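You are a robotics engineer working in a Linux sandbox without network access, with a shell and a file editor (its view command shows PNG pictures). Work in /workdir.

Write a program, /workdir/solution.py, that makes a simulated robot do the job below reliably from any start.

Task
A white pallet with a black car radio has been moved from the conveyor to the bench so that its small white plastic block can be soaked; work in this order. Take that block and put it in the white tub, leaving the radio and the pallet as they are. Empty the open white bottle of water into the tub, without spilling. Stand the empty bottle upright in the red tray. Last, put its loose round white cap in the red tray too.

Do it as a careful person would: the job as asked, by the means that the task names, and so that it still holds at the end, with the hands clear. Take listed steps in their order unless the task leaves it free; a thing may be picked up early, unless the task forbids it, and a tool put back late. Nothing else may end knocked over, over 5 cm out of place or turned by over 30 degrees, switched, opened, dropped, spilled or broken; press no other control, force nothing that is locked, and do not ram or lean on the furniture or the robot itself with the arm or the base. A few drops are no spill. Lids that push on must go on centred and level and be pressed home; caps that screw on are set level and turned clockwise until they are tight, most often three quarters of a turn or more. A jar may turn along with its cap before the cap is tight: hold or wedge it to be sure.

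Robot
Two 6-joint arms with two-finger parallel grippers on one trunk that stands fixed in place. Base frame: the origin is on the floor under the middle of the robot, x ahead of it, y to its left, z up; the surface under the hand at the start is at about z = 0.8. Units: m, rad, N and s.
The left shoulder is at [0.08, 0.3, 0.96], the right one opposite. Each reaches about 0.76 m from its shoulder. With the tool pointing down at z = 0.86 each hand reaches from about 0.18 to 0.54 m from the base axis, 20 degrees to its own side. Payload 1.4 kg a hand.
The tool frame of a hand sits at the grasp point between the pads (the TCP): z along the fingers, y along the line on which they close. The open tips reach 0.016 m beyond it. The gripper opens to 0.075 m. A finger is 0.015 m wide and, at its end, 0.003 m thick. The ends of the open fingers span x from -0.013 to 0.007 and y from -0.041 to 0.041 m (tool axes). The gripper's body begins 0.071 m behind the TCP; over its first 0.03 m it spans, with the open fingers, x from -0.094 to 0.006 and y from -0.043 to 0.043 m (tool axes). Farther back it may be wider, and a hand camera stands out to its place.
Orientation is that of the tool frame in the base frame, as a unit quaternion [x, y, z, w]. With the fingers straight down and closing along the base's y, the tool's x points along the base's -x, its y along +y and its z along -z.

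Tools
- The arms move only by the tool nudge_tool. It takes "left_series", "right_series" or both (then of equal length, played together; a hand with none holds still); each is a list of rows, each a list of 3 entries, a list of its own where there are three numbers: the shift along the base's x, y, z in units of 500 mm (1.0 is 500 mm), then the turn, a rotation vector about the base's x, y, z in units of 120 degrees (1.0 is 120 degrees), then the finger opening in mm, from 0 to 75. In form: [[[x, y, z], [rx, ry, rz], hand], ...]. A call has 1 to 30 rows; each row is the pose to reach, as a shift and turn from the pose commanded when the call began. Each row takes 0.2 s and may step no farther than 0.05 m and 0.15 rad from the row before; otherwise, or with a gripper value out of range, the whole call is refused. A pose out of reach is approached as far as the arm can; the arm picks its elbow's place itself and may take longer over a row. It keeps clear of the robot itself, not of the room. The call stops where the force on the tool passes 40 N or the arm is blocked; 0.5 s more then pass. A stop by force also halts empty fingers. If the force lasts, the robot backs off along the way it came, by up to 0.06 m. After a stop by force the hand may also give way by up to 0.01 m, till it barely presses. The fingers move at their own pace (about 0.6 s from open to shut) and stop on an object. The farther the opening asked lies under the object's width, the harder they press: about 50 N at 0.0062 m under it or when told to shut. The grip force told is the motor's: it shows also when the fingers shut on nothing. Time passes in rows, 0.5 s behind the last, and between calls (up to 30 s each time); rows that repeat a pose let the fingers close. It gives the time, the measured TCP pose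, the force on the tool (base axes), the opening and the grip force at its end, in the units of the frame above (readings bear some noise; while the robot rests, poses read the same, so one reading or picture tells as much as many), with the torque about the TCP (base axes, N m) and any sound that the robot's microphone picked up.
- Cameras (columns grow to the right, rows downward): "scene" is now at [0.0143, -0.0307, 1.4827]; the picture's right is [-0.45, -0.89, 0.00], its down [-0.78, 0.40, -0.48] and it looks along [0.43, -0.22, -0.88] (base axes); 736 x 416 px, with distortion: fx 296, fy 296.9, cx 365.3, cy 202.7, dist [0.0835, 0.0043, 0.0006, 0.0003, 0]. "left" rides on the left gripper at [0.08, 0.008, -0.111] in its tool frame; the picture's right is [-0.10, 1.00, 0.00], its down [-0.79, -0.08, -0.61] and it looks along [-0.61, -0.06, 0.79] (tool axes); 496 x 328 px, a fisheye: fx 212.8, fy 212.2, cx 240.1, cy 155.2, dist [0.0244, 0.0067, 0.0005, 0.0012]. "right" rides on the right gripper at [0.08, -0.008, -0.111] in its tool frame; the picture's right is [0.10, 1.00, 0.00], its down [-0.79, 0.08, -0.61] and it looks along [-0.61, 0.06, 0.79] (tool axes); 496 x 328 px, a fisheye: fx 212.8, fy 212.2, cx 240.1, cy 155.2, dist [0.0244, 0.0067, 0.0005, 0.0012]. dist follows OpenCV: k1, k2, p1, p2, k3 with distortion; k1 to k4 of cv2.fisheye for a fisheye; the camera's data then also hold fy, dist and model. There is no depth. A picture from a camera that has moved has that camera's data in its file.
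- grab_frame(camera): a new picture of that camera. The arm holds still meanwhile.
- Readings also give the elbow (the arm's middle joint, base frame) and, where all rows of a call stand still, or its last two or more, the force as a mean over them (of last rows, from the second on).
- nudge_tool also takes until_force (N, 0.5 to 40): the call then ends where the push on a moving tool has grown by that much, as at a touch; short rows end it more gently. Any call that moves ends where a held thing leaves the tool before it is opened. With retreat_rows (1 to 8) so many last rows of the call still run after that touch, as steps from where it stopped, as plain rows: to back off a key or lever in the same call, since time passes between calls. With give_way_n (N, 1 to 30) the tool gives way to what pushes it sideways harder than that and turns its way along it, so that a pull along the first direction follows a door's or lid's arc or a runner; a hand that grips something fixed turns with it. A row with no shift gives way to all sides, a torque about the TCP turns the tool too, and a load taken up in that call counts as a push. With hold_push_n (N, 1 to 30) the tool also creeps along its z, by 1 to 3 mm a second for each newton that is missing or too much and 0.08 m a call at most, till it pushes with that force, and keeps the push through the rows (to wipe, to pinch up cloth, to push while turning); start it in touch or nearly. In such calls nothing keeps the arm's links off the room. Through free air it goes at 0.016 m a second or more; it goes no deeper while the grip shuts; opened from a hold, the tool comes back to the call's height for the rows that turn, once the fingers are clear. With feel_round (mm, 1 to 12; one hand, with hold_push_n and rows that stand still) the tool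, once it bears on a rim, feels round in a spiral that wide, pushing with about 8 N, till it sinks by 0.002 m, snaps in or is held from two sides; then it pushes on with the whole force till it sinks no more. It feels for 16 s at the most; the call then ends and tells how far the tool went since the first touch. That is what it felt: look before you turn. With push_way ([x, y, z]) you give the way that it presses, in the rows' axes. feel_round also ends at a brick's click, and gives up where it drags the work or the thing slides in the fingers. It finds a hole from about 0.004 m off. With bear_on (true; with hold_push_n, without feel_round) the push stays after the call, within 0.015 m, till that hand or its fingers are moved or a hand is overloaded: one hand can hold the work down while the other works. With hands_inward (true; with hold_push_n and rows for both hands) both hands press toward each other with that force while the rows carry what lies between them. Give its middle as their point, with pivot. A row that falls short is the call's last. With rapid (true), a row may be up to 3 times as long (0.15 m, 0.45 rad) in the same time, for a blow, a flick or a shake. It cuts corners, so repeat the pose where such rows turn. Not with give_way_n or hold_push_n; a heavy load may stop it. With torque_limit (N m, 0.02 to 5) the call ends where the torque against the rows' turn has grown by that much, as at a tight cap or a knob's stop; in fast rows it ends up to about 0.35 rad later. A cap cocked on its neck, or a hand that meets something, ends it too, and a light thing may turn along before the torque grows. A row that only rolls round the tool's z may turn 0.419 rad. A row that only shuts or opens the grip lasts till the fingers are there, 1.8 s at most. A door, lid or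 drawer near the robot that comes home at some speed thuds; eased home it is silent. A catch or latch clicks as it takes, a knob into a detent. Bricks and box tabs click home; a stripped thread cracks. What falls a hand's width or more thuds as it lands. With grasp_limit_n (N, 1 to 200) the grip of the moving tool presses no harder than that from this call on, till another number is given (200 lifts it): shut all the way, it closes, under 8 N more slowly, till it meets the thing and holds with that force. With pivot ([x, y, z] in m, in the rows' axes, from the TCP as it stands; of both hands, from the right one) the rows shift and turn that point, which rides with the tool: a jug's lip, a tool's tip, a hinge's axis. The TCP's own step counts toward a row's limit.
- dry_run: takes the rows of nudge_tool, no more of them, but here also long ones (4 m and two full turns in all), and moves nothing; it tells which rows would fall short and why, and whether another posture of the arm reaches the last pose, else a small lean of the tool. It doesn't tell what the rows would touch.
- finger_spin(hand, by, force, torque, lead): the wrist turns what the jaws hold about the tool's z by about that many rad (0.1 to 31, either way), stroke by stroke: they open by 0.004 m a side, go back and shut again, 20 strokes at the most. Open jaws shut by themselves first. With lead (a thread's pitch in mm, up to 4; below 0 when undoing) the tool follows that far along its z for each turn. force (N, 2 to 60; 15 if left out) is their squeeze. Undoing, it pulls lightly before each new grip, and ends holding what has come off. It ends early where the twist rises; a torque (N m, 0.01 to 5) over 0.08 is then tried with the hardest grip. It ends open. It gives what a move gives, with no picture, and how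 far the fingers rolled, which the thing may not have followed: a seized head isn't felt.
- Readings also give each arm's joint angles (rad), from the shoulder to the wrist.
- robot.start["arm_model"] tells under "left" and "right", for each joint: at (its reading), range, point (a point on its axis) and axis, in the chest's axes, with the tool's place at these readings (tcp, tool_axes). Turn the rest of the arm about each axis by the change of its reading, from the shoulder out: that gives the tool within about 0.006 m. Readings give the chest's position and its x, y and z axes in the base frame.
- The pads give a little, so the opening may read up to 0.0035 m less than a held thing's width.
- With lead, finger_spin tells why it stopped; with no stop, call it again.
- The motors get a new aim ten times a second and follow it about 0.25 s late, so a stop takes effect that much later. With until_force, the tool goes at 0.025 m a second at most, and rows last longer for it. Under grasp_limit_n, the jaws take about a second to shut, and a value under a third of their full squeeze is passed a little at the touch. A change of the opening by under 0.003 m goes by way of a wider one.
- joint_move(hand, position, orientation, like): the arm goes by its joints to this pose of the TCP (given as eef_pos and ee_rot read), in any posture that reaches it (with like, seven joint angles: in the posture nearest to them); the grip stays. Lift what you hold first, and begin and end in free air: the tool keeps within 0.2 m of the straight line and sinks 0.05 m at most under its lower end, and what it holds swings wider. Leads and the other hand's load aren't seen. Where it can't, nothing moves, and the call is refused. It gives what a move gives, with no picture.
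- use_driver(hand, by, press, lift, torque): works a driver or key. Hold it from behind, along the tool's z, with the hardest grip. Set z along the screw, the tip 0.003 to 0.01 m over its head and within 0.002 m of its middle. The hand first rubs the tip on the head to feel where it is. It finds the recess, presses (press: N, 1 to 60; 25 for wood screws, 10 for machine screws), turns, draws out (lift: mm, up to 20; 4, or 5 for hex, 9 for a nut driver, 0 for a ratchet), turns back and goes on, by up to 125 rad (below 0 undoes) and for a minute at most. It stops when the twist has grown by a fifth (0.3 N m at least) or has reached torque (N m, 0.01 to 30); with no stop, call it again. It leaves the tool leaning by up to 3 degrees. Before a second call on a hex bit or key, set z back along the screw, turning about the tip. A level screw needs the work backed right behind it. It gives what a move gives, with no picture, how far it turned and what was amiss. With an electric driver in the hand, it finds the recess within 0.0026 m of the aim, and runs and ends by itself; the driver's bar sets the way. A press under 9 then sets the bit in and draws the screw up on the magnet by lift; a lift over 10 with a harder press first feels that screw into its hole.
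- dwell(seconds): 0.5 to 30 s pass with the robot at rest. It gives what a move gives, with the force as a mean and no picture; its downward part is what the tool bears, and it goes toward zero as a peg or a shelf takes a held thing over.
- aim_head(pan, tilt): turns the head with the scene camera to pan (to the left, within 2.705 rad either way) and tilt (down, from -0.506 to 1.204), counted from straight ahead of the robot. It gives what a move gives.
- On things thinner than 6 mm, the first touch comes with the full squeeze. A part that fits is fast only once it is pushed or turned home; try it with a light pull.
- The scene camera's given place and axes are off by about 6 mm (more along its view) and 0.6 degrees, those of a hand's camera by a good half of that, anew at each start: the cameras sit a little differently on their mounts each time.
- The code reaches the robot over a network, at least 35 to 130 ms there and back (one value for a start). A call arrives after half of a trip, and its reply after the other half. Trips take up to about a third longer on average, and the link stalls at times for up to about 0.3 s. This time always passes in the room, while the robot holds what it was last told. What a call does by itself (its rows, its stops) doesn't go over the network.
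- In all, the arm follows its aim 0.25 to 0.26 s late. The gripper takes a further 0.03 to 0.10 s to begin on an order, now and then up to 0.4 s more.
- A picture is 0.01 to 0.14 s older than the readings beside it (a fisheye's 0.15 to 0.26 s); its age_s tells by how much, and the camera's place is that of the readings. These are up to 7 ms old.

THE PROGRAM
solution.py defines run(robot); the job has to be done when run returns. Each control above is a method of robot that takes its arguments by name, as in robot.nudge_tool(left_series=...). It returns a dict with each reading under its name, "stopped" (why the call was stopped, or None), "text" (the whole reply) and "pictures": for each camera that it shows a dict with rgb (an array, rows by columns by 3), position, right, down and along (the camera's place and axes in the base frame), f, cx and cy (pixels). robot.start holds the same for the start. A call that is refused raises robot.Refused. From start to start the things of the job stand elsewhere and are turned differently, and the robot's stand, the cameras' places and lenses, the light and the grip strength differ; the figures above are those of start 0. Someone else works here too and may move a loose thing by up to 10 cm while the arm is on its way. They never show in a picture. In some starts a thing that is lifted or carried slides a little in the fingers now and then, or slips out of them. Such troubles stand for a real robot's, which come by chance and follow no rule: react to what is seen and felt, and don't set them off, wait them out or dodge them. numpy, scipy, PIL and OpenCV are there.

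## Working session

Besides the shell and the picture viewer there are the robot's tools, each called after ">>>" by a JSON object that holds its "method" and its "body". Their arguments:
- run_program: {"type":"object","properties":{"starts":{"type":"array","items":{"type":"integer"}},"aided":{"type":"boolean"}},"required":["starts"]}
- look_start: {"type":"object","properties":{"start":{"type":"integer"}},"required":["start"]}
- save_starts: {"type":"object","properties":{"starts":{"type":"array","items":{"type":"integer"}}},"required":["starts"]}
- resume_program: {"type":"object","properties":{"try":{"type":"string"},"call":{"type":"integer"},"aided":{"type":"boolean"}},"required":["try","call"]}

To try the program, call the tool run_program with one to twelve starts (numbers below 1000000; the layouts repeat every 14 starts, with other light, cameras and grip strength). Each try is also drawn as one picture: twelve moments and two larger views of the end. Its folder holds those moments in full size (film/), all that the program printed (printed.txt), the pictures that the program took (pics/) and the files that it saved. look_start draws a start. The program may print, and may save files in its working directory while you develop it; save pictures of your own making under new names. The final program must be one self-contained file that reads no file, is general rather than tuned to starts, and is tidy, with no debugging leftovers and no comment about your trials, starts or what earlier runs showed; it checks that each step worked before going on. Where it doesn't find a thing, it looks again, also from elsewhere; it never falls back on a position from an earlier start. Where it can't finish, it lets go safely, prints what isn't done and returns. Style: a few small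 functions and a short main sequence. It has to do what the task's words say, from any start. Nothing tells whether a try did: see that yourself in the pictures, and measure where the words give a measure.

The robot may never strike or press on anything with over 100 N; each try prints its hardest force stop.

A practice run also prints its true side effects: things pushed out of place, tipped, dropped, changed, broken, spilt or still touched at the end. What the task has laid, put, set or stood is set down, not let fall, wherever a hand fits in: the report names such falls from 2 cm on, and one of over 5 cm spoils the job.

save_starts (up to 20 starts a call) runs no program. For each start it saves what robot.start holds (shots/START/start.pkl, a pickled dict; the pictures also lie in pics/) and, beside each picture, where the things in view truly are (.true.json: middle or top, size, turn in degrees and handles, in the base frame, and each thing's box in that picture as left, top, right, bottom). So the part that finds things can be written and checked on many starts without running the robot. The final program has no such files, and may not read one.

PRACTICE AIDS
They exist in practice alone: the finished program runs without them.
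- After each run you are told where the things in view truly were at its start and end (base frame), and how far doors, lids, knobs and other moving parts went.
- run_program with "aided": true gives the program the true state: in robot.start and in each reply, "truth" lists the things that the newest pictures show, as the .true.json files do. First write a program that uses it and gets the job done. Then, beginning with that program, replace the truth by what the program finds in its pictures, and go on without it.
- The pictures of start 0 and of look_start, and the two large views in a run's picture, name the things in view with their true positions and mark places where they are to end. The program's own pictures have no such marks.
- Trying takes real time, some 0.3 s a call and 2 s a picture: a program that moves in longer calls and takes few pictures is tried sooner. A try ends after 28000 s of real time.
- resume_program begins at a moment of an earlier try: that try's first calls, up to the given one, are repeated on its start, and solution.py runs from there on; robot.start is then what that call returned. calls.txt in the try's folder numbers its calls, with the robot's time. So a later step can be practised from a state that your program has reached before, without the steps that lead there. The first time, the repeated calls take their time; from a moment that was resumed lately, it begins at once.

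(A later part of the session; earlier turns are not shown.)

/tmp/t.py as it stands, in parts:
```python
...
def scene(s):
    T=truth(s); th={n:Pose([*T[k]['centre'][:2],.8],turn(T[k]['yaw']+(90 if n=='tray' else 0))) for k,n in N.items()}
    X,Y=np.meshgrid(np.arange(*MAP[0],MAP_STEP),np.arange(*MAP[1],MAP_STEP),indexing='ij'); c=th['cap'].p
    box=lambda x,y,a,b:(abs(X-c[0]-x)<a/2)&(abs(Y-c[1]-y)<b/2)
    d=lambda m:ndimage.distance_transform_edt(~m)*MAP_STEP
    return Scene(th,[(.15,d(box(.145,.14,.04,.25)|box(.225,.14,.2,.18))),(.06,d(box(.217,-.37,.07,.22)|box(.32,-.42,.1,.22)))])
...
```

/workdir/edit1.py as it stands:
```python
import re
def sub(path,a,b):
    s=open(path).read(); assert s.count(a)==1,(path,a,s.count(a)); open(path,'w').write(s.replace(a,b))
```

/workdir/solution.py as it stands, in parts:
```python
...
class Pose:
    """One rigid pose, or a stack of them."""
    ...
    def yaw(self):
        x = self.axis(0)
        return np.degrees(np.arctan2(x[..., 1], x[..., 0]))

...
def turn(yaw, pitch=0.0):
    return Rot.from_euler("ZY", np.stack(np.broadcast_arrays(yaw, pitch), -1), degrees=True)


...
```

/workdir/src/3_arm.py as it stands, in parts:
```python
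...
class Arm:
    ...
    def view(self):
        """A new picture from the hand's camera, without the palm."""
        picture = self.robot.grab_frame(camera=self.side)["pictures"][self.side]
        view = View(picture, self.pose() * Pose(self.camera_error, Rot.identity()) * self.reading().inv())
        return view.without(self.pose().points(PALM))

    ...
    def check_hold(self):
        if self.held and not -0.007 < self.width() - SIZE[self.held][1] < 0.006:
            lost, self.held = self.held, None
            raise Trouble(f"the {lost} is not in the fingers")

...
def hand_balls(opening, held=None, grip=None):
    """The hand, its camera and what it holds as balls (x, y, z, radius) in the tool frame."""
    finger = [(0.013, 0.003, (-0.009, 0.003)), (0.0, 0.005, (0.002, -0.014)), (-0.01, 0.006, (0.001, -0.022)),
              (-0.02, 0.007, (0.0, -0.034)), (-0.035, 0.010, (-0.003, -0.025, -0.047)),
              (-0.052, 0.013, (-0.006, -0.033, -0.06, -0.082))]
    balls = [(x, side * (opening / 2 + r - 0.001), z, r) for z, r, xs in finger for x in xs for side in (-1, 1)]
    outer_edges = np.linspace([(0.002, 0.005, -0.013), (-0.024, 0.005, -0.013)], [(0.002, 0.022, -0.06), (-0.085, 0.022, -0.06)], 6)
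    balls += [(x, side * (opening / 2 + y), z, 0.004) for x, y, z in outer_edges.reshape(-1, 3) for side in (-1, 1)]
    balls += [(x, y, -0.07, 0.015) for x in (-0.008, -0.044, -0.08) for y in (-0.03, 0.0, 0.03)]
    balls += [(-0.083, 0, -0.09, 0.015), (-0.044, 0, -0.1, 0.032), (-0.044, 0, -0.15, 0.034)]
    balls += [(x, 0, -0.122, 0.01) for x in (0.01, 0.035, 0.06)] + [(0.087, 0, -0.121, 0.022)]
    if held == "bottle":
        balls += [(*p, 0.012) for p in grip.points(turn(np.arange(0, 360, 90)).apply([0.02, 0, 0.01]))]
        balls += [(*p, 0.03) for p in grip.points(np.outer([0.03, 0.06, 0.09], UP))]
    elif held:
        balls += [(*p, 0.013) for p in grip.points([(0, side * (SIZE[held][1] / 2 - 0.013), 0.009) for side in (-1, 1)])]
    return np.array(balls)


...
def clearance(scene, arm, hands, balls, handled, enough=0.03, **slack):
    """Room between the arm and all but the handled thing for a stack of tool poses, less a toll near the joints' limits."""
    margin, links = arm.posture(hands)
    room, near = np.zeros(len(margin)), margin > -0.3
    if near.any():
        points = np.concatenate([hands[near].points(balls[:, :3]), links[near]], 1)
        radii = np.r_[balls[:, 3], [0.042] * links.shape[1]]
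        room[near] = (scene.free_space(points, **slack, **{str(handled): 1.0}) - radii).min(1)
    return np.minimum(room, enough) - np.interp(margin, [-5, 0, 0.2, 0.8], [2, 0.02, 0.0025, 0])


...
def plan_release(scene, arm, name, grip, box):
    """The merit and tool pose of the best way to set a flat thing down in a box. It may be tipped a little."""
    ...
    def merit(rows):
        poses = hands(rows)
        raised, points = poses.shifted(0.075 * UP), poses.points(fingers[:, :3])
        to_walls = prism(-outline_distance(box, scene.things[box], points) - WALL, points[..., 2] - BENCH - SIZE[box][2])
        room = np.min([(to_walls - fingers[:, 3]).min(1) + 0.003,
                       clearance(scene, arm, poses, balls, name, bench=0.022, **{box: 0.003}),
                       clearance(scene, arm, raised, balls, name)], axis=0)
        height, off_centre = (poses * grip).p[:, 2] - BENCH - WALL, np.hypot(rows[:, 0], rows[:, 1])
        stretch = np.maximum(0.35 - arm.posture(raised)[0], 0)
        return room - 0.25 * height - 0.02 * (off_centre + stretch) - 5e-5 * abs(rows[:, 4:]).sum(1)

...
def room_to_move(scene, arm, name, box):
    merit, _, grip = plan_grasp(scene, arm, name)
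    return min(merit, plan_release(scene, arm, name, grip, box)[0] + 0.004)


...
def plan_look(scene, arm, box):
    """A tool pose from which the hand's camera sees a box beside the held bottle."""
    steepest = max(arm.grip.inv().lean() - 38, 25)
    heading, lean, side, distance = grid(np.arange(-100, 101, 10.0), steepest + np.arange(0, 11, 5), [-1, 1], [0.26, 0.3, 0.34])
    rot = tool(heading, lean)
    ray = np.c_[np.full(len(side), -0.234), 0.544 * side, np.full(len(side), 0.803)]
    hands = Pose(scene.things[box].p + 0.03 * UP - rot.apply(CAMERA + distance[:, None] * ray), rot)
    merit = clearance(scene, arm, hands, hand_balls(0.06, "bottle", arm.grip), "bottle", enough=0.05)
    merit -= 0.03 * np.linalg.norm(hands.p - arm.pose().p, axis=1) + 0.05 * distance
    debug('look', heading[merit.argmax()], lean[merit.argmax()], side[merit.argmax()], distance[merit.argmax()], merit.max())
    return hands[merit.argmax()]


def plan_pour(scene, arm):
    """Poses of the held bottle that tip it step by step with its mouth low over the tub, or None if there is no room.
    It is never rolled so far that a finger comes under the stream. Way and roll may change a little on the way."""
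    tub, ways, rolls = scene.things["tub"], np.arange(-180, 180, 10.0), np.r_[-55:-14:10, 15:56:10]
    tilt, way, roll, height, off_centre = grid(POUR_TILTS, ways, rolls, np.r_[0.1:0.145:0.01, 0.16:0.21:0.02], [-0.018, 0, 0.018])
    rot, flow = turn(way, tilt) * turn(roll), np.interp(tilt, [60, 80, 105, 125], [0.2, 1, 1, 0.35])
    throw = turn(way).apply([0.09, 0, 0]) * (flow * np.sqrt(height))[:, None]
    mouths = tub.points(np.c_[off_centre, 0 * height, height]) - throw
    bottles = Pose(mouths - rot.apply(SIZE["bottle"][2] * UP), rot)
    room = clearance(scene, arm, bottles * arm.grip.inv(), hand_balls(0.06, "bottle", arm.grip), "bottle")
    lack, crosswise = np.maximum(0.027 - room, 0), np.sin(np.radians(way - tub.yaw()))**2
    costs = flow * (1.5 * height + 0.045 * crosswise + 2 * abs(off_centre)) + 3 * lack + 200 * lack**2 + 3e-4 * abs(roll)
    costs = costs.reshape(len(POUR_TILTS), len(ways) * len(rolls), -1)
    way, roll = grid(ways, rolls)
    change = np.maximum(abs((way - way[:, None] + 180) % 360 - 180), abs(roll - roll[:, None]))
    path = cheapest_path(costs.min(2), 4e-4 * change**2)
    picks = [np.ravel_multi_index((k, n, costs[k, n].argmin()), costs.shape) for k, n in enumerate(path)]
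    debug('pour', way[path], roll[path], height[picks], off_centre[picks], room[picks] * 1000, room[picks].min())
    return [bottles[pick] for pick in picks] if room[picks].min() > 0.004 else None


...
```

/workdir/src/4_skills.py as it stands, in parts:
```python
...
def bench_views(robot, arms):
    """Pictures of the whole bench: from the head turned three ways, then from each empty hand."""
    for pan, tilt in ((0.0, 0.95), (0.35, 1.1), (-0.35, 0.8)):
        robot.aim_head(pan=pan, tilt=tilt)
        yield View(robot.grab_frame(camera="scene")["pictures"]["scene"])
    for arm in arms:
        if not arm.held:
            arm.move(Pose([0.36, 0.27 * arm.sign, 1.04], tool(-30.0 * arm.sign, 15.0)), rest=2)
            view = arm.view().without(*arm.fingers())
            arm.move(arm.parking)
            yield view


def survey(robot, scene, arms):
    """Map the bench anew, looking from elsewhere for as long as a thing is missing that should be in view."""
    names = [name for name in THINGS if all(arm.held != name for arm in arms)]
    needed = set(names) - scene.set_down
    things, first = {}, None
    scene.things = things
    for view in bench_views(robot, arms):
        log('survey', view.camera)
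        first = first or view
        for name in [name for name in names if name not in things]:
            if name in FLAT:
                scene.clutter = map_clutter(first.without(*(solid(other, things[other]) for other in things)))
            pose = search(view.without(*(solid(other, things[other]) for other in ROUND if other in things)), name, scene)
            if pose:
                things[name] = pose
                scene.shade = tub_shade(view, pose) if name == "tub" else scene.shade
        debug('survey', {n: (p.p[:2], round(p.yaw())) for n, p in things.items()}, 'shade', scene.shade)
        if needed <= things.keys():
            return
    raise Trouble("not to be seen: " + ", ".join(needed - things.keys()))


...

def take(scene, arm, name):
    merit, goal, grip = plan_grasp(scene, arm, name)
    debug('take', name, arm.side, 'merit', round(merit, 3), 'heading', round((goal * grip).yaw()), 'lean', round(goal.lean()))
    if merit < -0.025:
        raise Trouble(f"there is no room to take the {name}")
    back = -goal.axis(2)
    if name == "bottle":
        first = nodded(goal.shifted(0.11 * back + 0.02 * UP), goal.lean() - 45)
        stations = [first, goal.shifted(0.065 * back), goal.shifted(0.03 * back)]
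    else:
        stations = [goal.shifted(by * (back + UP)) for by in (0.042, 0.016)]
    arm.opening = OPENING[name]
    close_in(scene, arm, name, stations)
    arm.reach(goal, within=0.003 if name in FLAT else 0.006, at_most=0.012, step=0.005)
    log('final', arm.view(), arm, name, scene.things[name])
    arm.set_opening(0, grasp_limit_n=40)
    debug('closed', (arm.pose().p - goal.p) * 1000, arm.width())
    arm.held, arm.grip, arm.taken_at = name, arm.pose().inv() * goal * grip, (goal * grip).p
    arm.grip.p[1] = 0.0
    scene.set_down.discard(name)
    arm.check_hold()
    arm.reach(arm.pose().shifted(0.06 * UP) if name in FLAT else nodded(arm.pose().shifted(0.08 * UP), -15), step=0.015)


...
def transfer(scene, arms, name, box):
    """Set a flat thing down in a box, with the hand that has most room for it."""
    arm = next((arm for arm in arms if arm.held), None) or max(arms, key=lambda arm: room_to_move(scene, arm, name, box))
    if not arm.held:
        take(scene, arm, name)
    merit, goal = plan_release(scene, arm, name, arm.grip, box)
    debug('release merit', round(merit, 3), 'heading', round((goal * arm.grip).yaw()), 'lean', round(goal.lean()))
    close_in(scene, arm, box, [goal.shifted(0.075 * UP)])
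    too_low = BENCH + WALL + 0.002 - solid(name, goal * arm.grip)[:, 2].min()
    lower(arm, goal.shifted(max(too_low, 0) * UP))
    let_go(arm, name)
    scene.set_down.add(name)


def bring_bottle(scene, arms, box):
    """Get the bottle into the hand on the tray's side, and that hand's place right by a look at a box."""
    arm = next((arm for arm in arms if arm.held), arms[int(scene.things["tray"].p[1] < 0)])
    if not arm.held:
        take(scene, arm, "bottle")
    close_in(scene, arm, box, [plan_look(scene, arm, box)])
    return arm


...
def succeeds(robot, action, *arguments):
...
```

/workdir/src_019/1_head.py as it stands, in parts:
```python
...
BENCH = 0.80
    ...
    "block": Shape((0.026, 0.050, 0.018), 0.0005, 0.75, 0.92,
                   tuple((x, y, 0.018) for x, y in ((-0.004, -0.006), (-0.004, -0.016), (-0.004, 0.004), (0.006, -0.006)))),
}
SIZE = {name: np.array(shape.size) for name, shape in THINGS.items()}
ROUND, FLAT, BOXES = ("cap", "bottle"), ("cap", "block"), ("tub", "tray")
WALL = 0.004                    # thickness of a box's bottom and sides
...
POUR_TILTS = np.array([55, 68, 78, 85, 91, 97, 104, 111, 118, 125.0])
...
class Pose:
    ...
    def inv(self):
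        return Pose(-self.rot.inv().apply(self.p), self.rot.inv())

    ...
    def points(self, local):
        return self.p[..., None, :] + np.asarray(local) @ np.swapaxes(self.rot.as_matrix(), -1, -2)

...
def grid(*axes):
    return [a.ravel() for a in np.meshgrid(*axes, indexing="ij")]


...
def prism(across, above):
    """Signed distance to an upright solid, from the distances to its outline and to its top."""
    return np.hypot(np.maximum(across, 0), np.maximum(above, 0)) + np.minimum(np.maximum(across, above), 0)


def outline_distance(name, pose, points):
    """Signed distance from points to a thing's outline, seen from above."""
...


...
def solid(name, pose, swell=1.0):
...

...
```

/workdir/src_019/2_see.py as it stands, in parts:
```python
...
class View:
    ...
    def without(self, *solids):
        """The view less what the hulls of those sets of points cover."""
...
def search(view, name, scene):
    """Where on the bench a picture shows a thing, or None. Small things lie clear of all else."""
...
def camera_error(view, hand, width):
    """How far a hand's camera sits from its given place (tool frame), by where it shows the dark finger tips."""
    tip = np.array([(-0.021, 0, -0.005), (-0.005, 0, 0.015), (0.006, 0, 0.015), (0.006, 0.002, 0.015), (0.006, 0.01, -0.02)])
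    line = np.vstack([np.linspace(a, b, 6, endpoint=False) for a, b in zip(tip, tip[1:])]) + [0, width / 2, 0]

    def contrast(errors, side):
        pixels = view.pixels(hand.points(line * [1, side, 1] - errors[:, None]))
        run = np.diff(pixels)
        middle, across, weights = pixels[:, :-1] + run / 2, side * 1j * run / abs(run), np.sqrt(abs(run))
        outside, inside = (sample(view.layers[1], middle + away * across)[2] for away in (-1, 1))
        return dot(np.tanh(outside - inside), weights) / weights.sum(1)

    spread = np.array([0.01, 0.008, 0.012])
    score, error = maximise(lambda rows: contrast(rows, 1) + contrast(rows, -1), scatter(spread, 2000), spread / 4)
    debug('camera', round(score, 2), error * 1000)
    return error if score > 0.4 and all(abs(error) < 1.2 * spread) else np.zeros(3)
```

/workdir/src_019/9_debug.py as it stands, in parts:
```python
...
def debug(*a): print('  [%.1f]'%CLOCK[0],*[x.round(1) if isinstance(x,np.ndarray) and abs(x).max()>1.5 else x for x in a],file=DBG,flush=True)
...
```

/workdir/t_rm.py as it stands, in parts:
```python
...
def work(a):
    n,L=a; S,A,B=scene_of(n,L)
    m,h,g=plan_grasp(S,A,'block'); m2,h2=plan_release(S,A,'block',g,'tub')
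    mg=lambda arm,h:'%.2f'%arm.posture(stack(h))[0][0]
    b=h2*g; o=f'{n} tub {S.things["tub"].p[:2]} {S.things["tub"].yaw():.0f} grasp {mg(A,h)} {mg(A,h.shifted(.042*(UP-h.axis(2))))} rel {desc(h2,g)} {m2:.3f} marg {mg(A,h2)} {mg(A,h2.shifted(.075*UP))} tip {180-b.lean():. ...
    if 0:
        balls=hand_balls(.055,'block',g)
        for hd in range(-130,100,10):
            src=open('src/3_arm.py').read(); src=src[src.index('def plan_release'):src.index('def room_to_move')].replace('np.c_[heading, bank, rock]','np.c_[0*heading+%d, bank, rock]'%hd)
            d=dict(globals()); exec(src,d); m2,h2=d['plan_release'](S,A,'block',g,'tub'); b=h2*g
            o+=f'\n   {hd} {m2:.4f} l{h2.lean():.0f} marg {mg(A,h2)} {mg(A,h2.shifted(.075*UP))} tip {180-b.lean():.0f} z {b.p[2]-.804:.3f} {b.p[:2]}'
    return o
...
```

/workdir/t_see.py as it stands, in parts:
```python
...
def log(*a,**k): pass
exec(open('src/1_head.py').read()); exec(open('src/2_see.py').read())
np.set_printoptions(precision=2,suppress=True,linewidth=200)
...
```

```bash
cd /workdir && cat > e.py <<'E'
from edit1 import sub
H='src/1_head.py'; S='src/2_see.py'; A='src/3_arm.py'; K='src/4_skills.py'
sub(H,'''                   tuple((x, y, 0.018) for x, y in ((-0.004, -0.006), (-0.004, -0.016), (-0.004, 0.004), (0.006, -0.006)))),
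''','''                   ((-0.004, -0.006, 0.018), (-0.004, -0.016, 0.018), (-0.004, 0.004, 0.018), (0.006, -0.006, 0.018))),
''')
sub(S,'''    tip = np.array([(-0.021, 0, -0.005), (-0.005, 0, 0.015), (0.006, 0, 0.015), (0.006, 0.002, 0.015), (0.006, 0.01, -0.02)])
''','''    tip = [(-0.021, 0, -0.005), (-0.005, 0, 0.015), (0.006, 0, 0.015), (0.006, 0.002, 0.015), (0.006, 0.01, -0.02)]
''')
sub(A,'''    outer_edges = np.linspace([(0.002, 0.005, -0.013), (-0.024, 0.005, -0.013)], [(0.002, 0.022, -0.06), (-0.085, 0.022, -0.06)], 6)
''','''    outer_edges = np.linspace([(0.002, 0.005, -0.013), (-0.024, 0.005, -0.013)],
                              [(0.002, 0.022, -0.06), (-0.085, 0.022, -0.06)], 6)
''')
sub(A,'''        balls += [(*p, 0.013) for p in grip.points([(0, side * (SIZE[held][1] / 2 - 0.013), 0.009) for side in (-1, 1)])]
''','''        end = SIZE[held][1] / 2 - 0.013
        balls += [(*p, 0.013) for p in grip.points([(0, -end, 0.009), (0, end, 0.009)])]
''')
sub(A,'''"""Room between the arm and all but the handled thing for a stack of tool poses, less a toll near the joints' limits."""''',
'''"""For a stack of tool poses: the arm's room from all but the handled thing, less a toll near a joint's limit."""''')
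sub(A,'''        to_walls = prism(-outline_distance(box, scene.things[box], points) - WALL, points[..., 2] - BENCH - SIZE[box][2])
''','''        inward = -outline_distance(box, scene.things[box], points)
        to_walls = prism(inward - WALL, points[..., 2] - BENCH - SIZE[box][2])
''')
sub(A,'''    steepest = max(arm.grip.inv().lean() - 38, 25)
    heading, lean, side, distance = grid(np.arange(-100, 101, 10.0), steepest + np.arange(0, 11, 5), [-1, 1], [0.26, 0.3, 0.34])
''','''    leans = max(arm.grip.inv().lean() - 38, 25) + np.arange(0, 11, 5)
    heading, lean, side, distance = grid(np.arange(-100, 101, 10.0), leans, [-1, 1], [0.26, 0.3, 0.34])
''')
sub(A,'''    tilt, way, roll, height, off_centre = grid(POUR_TILTS, ways, rolls, np.r_[0.1:0.145:0.01, 0.16:0.21:0.02], [-0.018, 0, 0.018])
''','''    heights = np.r_[0.1:0.145:0.01, 0.16:0.21:0.02]
    tilt, way, roll, height, off_centre = grid(POUR_TILTS, ways, rolls, heights, [-0.018, 0, 0.018])
''')
sub(A,'''    costs = flow * (1.5 * height + 0.045 * crosswise + 2 * abs(off_centre)) + 3 * lack + 200 * lack**2 + 3e-4 * abs(roll)
    costs = costs.reshape(len(POUR_TILTS), len(ways) * len(rolls), -1)
''','''    spill = flow * (1.5 * height + 0.045 * crosswise + 2 * abs(off_centre))
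    costs = (spill + 3 * lack + 200 * lack**2 + 3e-4 * abs(roll)).reshape(len(POUR_TILTS), len(ways) * len(rolls), -1)
''')
sub(K,'''            pose = search(view.without(*(solid(other, things[other]) for other in ROUND if other in things)), name, scene)
''','''            found = [solid(other, things[other]) for other in ROUND if other in things]
            pose = search(view.without(*found), name, scene)
''')
sub(K,'''    arm = next((arm for arm in arms if arm.held), None) or max(arms, key=lambda arm: room_to_move(scene, arm, name, box))
''','''    arm = holder(arms) or max(arms, key=lambda arm: room_to_move(scene, arm, name, box))
''')
sub(K,'''    arm = next((arm for arm in arms if arm.held), arms[int(scene.things["tray"].p[1] < 0)])
''','''    arm = holder(arms) or arms[int(scene.things["tray"].p[1] < 0)]
''')
sub(K,'''def take(scene, arm, name):
''','''def holder(arms):
    return next((arm for arm in arms if arm.held), None)


def take(scene, arm, name):
''')
sub(K,'''    merit, goal = plan_release(scene, arm, name, arm.grip, box)
    debug('release merit', round(merit, 3),''','''    goal = plan_release(scene, arm, name, arm.grip, box)[1]
    debug('release merit', 0.0,''')
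sub(K,'''    for arm in arms:
        if arm.held:
            succeeds(robot, put_back, scene, arm)
''','''    if holder(arms):
        succeeds(robot, put_back, scene, holder(arms))
''')
E
python3 e.py; python3 build.py final && awk 'length>120{print FILENAME": "FNR": "length}' solution.py; sed -n '/- looking$/,$p' solution.py
```

```text
965 lines
# ---------------------------------------------------------------- looking

def bench_views(robot, arms):
    """Pictures of the whole bench: from the head turned three ways, then from each empty hand."""
    for pan, tilt in ((0.0, 0.95), (0.35, 1.1), (-0.35, 0.8)):
        robot.aim_head(pan=pan, tilt=tilt)
        yield View(robot.grab_frame(camera="scene")["pictures"]["scene"])
    for arm in arms:
        if not arm.held:
            arm.move(Pose([0.36, 0.27 * arm.sign, 1.04], tool(-30.0 * arm.sign, 15.0)), rest=2)
            view = arm.view().without(*arm.fingers())
            arm.move(arm.parking)
            yield view


def survey(robot, scene, arms):
    """Map the bench anew, looking from elsewhere for as long as a thing is missing that should be in view."""
    names = [name for name in THINGS if all(arm.held != name for arm in arms)]
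    needed = set(names) - scene.set_down
    things, first = {}, None
    scene.things = things
    for view in bench_views(robot, arms):
        first = first or view
        for name in [name for name in names if name not in things]:
            if name in FLAT:
                scene.clutter = map_clutter(first.without(*(solid(other, things[other]) for other in things)))
            found = [solid(other, things[other]) for other in ROUND if other in things]
            pose = search(view.without(*found), name, scene)
            if pose:
                things[name] = pose
                scene.shade = tub_shade(view, pose) if name == "tub" else scene.shade
        if needed <= things.keys():
            return
    raise Trouble("not to be seen: " + ", ".join(needed - things.keys()))


def check_grip(arm, view):
    """Tell from the hand's picture how the held thing has slid in the fingers."""
    hand = arm.pose()
    score, seen = refine(view, arm.held, (hand * arm.grip).shifted(-0.005 * UP), [0.012, 0.003, 0.016], [2, 12, 1])
    if score > (0.72 if arm.held in FLAT else 0.5):
        arm.grip = hand.inv() * seen


def locate(scene, arm, name, shifts, turns, with_grip=True):
    """Fit a thing to a new picture from the hand. Gives the score, and the hand's pose on the map by that fit."""
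    view, hand, thing = arm.view(), arm.pose(), scene.things[name]
    if arm.held and with_grip:
        check_grip(arm, view)
    away = {other: np.linalg.norm(pose.p - view.position) for other, pose in scene.things.items()}
    in_front = [solid(other, scene.things[other], 1.1) for other in ("bottle", *BOXES)
                if other not in (name, arm.held) and away[other] < away[name] + 0.05]
    in_hand = [solid(arm.held, hand * arm.grip, 1.15)] if arm.held else []
    view = view.without(*arm.fingers(), *in_hand, *in_front)
    score, seen = refine(view, name, thing, shifts, turns)
    return score, thing * seen.inv() * hand


def sight(scene, arm, name, again=False):
    """Put the hand's place on the map right by a look at a thing; gives how far that moved it.
    A thing that the hand missed once, and that the head has found again since, is doubted less."""
    span, doubt = (0.04, 0.75) if name in scene.missed else (0.1, 1.0)
    shifts, turns, limit = ([0.015, 0.015, 0.012], [3, 3, 3], 0.02) if again else ([span, span, 0.02], [6, 6, 7], 0.045)
    score, hand = locate(scene, arm, name, shifts, turns)
    change = arm.distance(hand)
    if score < doubt * THINGS[name].near_match or change > limit:
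        scene.missed.add(name)
        raise Trouble(f"the {name} is not where it was")
    arm.correct(hand)
    return change


def glance(scene, arm, box, span, with_grip):
    """A last check on a box that the held bottle may hide; it counts only if enough of the box shows."""
    score, hand = locate(scene, arm, box, [span, span, 0.012], [3, 3, 6], with_grip)
    if score > 0.8:
        if arm.distance(hand) > 0.045:
            raise Trouble(f"the {box} is not where it was")
        arm.correct(hand)


def close_in(scene, arm, name, stations):
    """Go through the stations, looking at a thing from each until the hand is where it should be."""
    travel(scene, arm, stations[0])
    for number, station in enumerate(stations):
        for look in range(3):
            arm.move(station, step=0.02, rest=1)
            if sight(scene, arm, name, again=number + look > 0) < 0.008:
                break
        else:
            raise Trouble(f"the {name} does not stay in one place")


# ---------------------------------------------------------------- handling

def holder(arms):
    return next((arm for arm in arms if arm.held), None)


def take(scene, arm, name):
    merit, goal, grip = plan_grasp(scene, arm, name)
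    if merit < -0.025:
        raise Trouble(f"there is no room to take the {name}")
    back = -goal.axis(2)
    if name == "bottle":
        first = nodded(goal.shifted(0.11 * back + 0.02 * UP), goal.lean() - 45)
        stations = [first, goal.shifted(0.065 * back), goal.shifted(0.03 * back)]
    else:
        stations = [goal.shifted(by * (back + UP)) for by in (0.042, 0.016)]
    arm.opening = OPENING[name]
    close_in(scene, arm, name, stations)
    arm.reach(goal, within=0.003 if name in FLAT else 0.006, at_most=0.012, step=0.005)
    arm.set_opening(0, grasp_limit_n=40)
    arm.held, arm.grip, arm.taken_at = name, arm.pose().inv() * goal * grip, (goal * grip).p
    arm.grip.p[1] = 0.0
    scene.set_down.discard(name)
    arm.check_hold()
    arm.reach(arm.pose().shifted(0.06 * UP) if name in FLAT else nodded(arm.pose().shifted(0.08 * UP), -15), step=0.015)


def let_go(arm, name):
    """Open just enough and draw back: level from the bottle, straight up from a flat thing."""
    if arm.held:
        arm.scene.things[name], arm.held = arm.pose() * arm.grip, None
    arm.set_opening(75 if name == "bottle" else min(round(1000 * arm.width()) + 10, 75))
    away = 0.03 * UP - 0.07 * arm.pose().axis(2) if name == "bottle" else 0.08 * UP
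    arm.reach(arm.pose().shifted(away), step=0.015)


def lower(arm, goal, heights=(0.045, 0.02, 0.0)):
    """Lower the held thing by way of some heights over its goal. A hand that is held up takes its push off again."""
    strain = np.zeros(3)
    for stage in (goal.shifted(height * UP) for height in heights):
        arm.move(stage, step=0.007)
        strain += stage.p - arm.pose().p
        if arm.distance(stage) > 0.025:
            break
    short = arm.distance(goal)
    if short > 0.008:
        arm.move(arm.pose().shifted(-strain), step=0.01)
    if short > (0.03 if arm.held in FLAT else 0.02):
        raise Trouble(f"the {arm.held} does not come down")


def put_back(scene, arm):
    name, goal = arm.held, plan_put_back(scene, arm)
    travel(scene, arm, goal.shifted(0.08 * UP))
    lower(arm, goal)
    let_go(arm, name)
    travel(scene, arm, arm.parking)


def transfer(scene, arms, name, box):
    """Set a flat thing down in a box, with the hand that has most room for it."""
    arm = holder(arms) or max(arms, key=lambda arm: room_to_move(scene, arm, name, box))
    if not arm.held:
        take(scene, arm, name)
    goal = plan_release(scene, arm, name, arm.grip, box)[1]
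    close_in(scene, arm, box, [goal.shifted(0.075 * UP)])
    too_low = BENCH + WALL + 0.002 - solid(name, goal * arm.grip)[:, 2].min()
    lower(arm, goal.shifted(max(too_low, 0) * UP))
    let_go(arm, name)
    scene.set_down.add(name)


def bring_bottle(scene, arms, box):
    """Get the bottle into the hand on the tray's side, and that hand's place right by a look at a box."""
    arm = holder(arms) or arms[int(scene.things["tray"].p[1] < 0)]
    if not arm.held:
        take(scene, arm, "bottle")
    close_in(scene, arm, box, [plan_look(scene, arm, box)])
    return arm


def reject_grip(scene, arm):
    put_back(scene, arm)
    raise Trouble("the bottle sits badly in the fingers and must be taken anew")


def pour(scene, arms):
    scene.dry_shade = scene.dry_shade or scene.shade
    arm = bring_bottle(scene, arms, "tub")
    slid = arm.grip.inv().p[2] > 0.088 or arm.grip.inv().lean() < 45
    tilts = None if slid else plan_pour(scene, arm)
    if not tilts:
        reject_grip(scene, arm)
    travel(scene, arm, tilts[0] * arm.grip.inv())
    glance(scene, arm, "tub", 0.1, with_grip=True)
    poses = [tilt * arm.grip.inv() for tilt in tilts]
    arm.reach(poses[0], within=0.008, at_most=0.02)
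    way_back = [poses[0]]
    try:
        for pose in poses[1:]:
            arm.move(pose, step=0.01, angle=0.017)
            way_back.insert(0, pose)
        arm.robot.dwell(seconds=3)
        scene.pours += 1
    finally:
        arm.move(*way_back, angle=0.08)


def stand(scene, arms):
    """Lower the bottle into the middle of the tray, where a glance shows the walls, then set it down in its corner."""
    arm = bring_bottle(scene, arms, "tray")
    goal = plan_stand(scene, arms, arm)
    if not goal:
        reject_grip(scene, arm)
    entry = goal.shifted(0.6 * (scene.things["tray"].p - (goal * arm.grip).p) * [1, 1, 0] + 0.02 * UP)
    travel(scene, arm, entry.shifted(0.06 * UP))
    lower(arm, entry, (0.025, 0.0))
    glance(scene, arm, "tray", 0.025, with_grip=False)
    lower(arm, goal.shifted(-0.003 * UP), (0.018, 0.0))
    let_go(arm, "bottle")


def park(scene, arm, name, troubled):
    """Take a hand out of the head's view; after trouble it first gets clear of whatever it is at."""
    if arm.distance(arm.parking) > 0.07:
        if troubled and arm.held:
            arm.move(nodded(arm.pose().shifted(0.06 * UP), -10), step=0.015)
        elif troubled:
            let_go(arm, name)
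        travel(scene, arm, arm.parking)


# ---------------------------------------------------------------- the job

class Step(NamedTuple):
    words: str
    thing: str
    action: Callable
    done: Callable


def succeeds(robot, action, *arguments):
    try:
        action(*arguments)
        return True
    except (Trouble, robot.Refused) as trouble:
        print(trouble)
        return False


def accomplish(robot, scene, arms, step):
    """Look at the bench and work on a step in turns, until it is seen to be done or has failed too often."""
    for _ in range(6):
        if step.done():
            break
        troubled = not succeeds(robot, step.action)
        for arm in arms:
            if not succeeds(robot, park, scene, arm, step.thing, troubled):
                succeeds(robot, park, scene, arm, step.thing, True)
        if not any(succeeds(robot, survey, robot, scene, arms) for _ in range(2)):
            return False
    return step.done()


def run(robot):
    scene = Scene()
    arms = [Arm(robot, scene, side) for side in ("left", "right")]
    steps = [
        Step("put the block in the tub", "block", lambda: transfer(scene, arms, "block", "tub"),
             lambda: scene.inside("block", "tub")),
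        Step("empty the bottle into the tub", "bottle", lambda: pour(scene, arms),
             lambda: scene.watered() or scene.pours == 2),
        Step("stand the bottle in the tray", "bottle", lambda: stand(scene, arms),
             lambda: scene.inside("bottle", "tray")),
        Step("put the cap in the tray", "cap", lambda: transfer(scene, arms, "cap", "tray"),
             lambda: scene.inside("cap", "tray")),
    ]
    for arm in arms:
        succeeds(robot, arm.move, Pose(arm.pose().p + 0.1 * UP, tool(0.0, 15.0)), arm.parking)
    if any(succeeds(robot, survey, robot, scene, arms) for _ in range(2)):
        for step in steps:
            if not accomplish(robot, scene, arms, step):
                break
    if holder(arms):
        succeeds(robot, put_back, scene, holder(arms))
    undone = [step.words for step in steps if not step.done()]
    if undone:
        print("Not done:", "; ".join(undone))
    else:
        print("Done." if scene.watered() else "Done, but the tub does not look wet.")
```

```bash
cd /workdir && python3 - <<'E'
from edit1 import sub
A='src/3_arm.py'
sub(A,'''            lost, self.held = self.held, None
''','''            lost, self.held, last = self.held, None, self.pose() * self.grip
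            self.scene.things[lost] = Pose([*last.p[:2], BENCH], turn(last.yaw()))
''')
E
python3 build.py final && sed -n '/- arms$/,/- looking$/p' solution.py | sed -n 1,100p; cp solution.py solution_final1.py
```

```text
966 lines
# ---------------------------------------------------------------- arms

class Arm:
    """One arm, with its readings put right by what the hands' cameras last saw."""

    def __init__(self, robot, scene, side):
        self.robot, self.scene, self.side, self.sign = robot, scene, side, 1 if side == "left" else -1
        self.reply, self.opening = robot.start, 75
        self.rise, self.twist = 0.0, Rot.identity()                 # this arm's own part of the correction
        self.held, self.grip, self.taken_at = None, None, None      # the grip is the thing's pose in the tool frame
        self.parking = Pose([0.30, 0.55 * self.sign, 1.05], tool(45.0 * self.sign, 40.0))
        self.camera_error = camera_error(View(robot.start["pictures"][side]), self.reading(), self.width())

    def reading(self):
        return Pose(self.reply[self.side + "_eef_pos"], Rot.from_quat(self.reply[self.side + "_ee_rot"]))

    def pose(self):
        return self.reading().shifted(self.scene.offset + self.rise * UP) * Pose(np.zeros(3), self.twist)

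    def correct(self, pose):
        x, y, self.rise = pose.p - self.reading().p
        self.scene.offset, self.twist = np.array([x, y, 0.0]), self.reading().rot.inv() * pose.rot

    def width(self):
        return self.reply[self.side + "_width"]

    def view(self):
        """A new picture from the hand's camera, without the palm."""
        picture = self.robot.grab_frame(camera=self.side)["pictures"][self.side]
        view = View(picture, self.pose() * Pose(self.camera_error, Rot.identity()) * self.reading().inv())
        return view.without(self.pose().points(PALM))

    def fingers(self):
        return [self.pose().points((FINGER + [0, self.width() / 2, 0]) * [1, side, 1]) for side in (-1, 1)]

    def move(self, *waypoints, step=0.03, angle=0.1, rest=0, **options):
        """Go from the measured pose through the waypoints; this also takes up the joints' sag."""
        origin = self.pose()
        path = interpolate([origin, *waypoints] + [waypoints[-1]] * rest, step, angle)
        for first in range(0, len(path.p), 30):
            part = path[first:first + 30]
            shifts = (part.p - origin.p) / 0.5
            turns = (part.rot * origin.rot.inv()).as_rotvec(degrees=True) / 120
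            rows = [[s.tolist(), t.tolist(), self.opening] for s, t in zip(shifts, turns)]
            self.reply = self.robot.nudge_tool(**{self.side + "_series": rows}, **options)
            origin = part[-1]
            self.check_hold()
            if self.reply["stopped"]:
                raise Trouble(f"the {self.side} arm was stopped: {self.reply['stopped']}")

    def distance(self, goal):
        return np.linalg.norm(self.pose().p - goal.p)

    def reach(self, goal, within=0.012, at_most=0.03, **pace):
        """Move to a pose, and on while the soft joints leave the hand off it, but press down only once more."""
        for attempt in range(4):
            self.move(goal, **pace)
            if self.distance(goal) < within or (attempt and self.pose().p[2] > goal.p[2]):
                break
        if self.distance(goal) > at_most:
            raise Trouble(f"the {self.side} hand does not get to its place")

    def set_opening(self, opening, **options):
        self.opening = opening
        self.move(self.pose(), rest=2, **options)

    def check_hold(self):
        if self.held and not -0.007 < self.width() - SIZE[self.held][1] < 0.006:
            lost, self.held, last = self.held, None, self.pose() * self.grip
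            self.scene.things[lost] = Pose([*last.p[:2], BENCH], turn(last.yaw()))
            raise Trouble(f"the {lost} is not in the fingers")

    def posture(self, hand):
        """For a stack of tool poses: the margin to the joints' limits (rad) and points along the wrist."""
        hand = hand * Pose(np.zeros(3), self.twist.inv())
        base, upper, fore = self.scene.offset + [0.06, 0.3 * self.sign, 0.96 + self.rise], 0.264, 0.2523
        wrist = hand.p + hand.rot.apply([-0.0436, 0.0, -0.1665])
        out = (wrist - base) * [1, 1, 0]
        out /= np.linalg.norm(out, axis=1, keepdims=True)
        across, fingers, back = np.cross(UP, out), hand.axis(2), -hand.axis(0)
        pitch = np.arctan2(-fingers[:, 2], dot(fingers, out))
        top = out * np.sin(pitch)[:, None] + UP * np.cos(pitch)[:, None]
        yaw = np.arcsin(np.clip(dot(fingers, across), -1, 1))
        roll = np.arctan2(dot(back, np.cross(top, fingers)), dot(back, top))
        knuckle = wrist - 0.074 * np.cross(across, top)
        r, h = dot(knuckle - base, out) - 0.02, knuckle[:, 2] - base[2]
        span = np.hypot(r, h)
        rise = np.arctan2(h, r) + np.arccos(np.clip((upper**2 + span**2 - fore**2) / (2 * upper * span), -1, 1))
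        droop = np.arctan2(upper * np.sin(rise) - h, r - upper * np.cos(rise)) + 0.24
        elbow = base + out * (0.02 + upper * np.cos(rise))[:, None] + UP * upper * np.sin(rise)[:, None]
        margin = np.min([1.536 - abs(pitch - droop), 1.45 - abs(yaw), 2.06 - abs(roll),
                         10 * (upper + fore - span - 0.006), 2.9 - rise - droop], axis=0)
        links = [wrist + 0.05 * top, (wrist + knuckle) / 2, knuckle, 0.7 * knuckle + 0.3 * elbow]
        return margin, np.stack(links, 1)


def hand_balls(opening, held=None, grip=None):
    """The hand, its camera and what it holds as balls (x, y, z, radius) in the tool frame."""
    finger = [(0.013, 0.003, (-0.009, 0.003)), (0.0, 0.005, (0.002, -0.014)), (-0.01, 0.006, (0.001, -0.022)),
              (-0.02, 0.007, (0.0, -0.034)), (-0.035, 0.010, (-0.003, -0.025, -0.047)),
```

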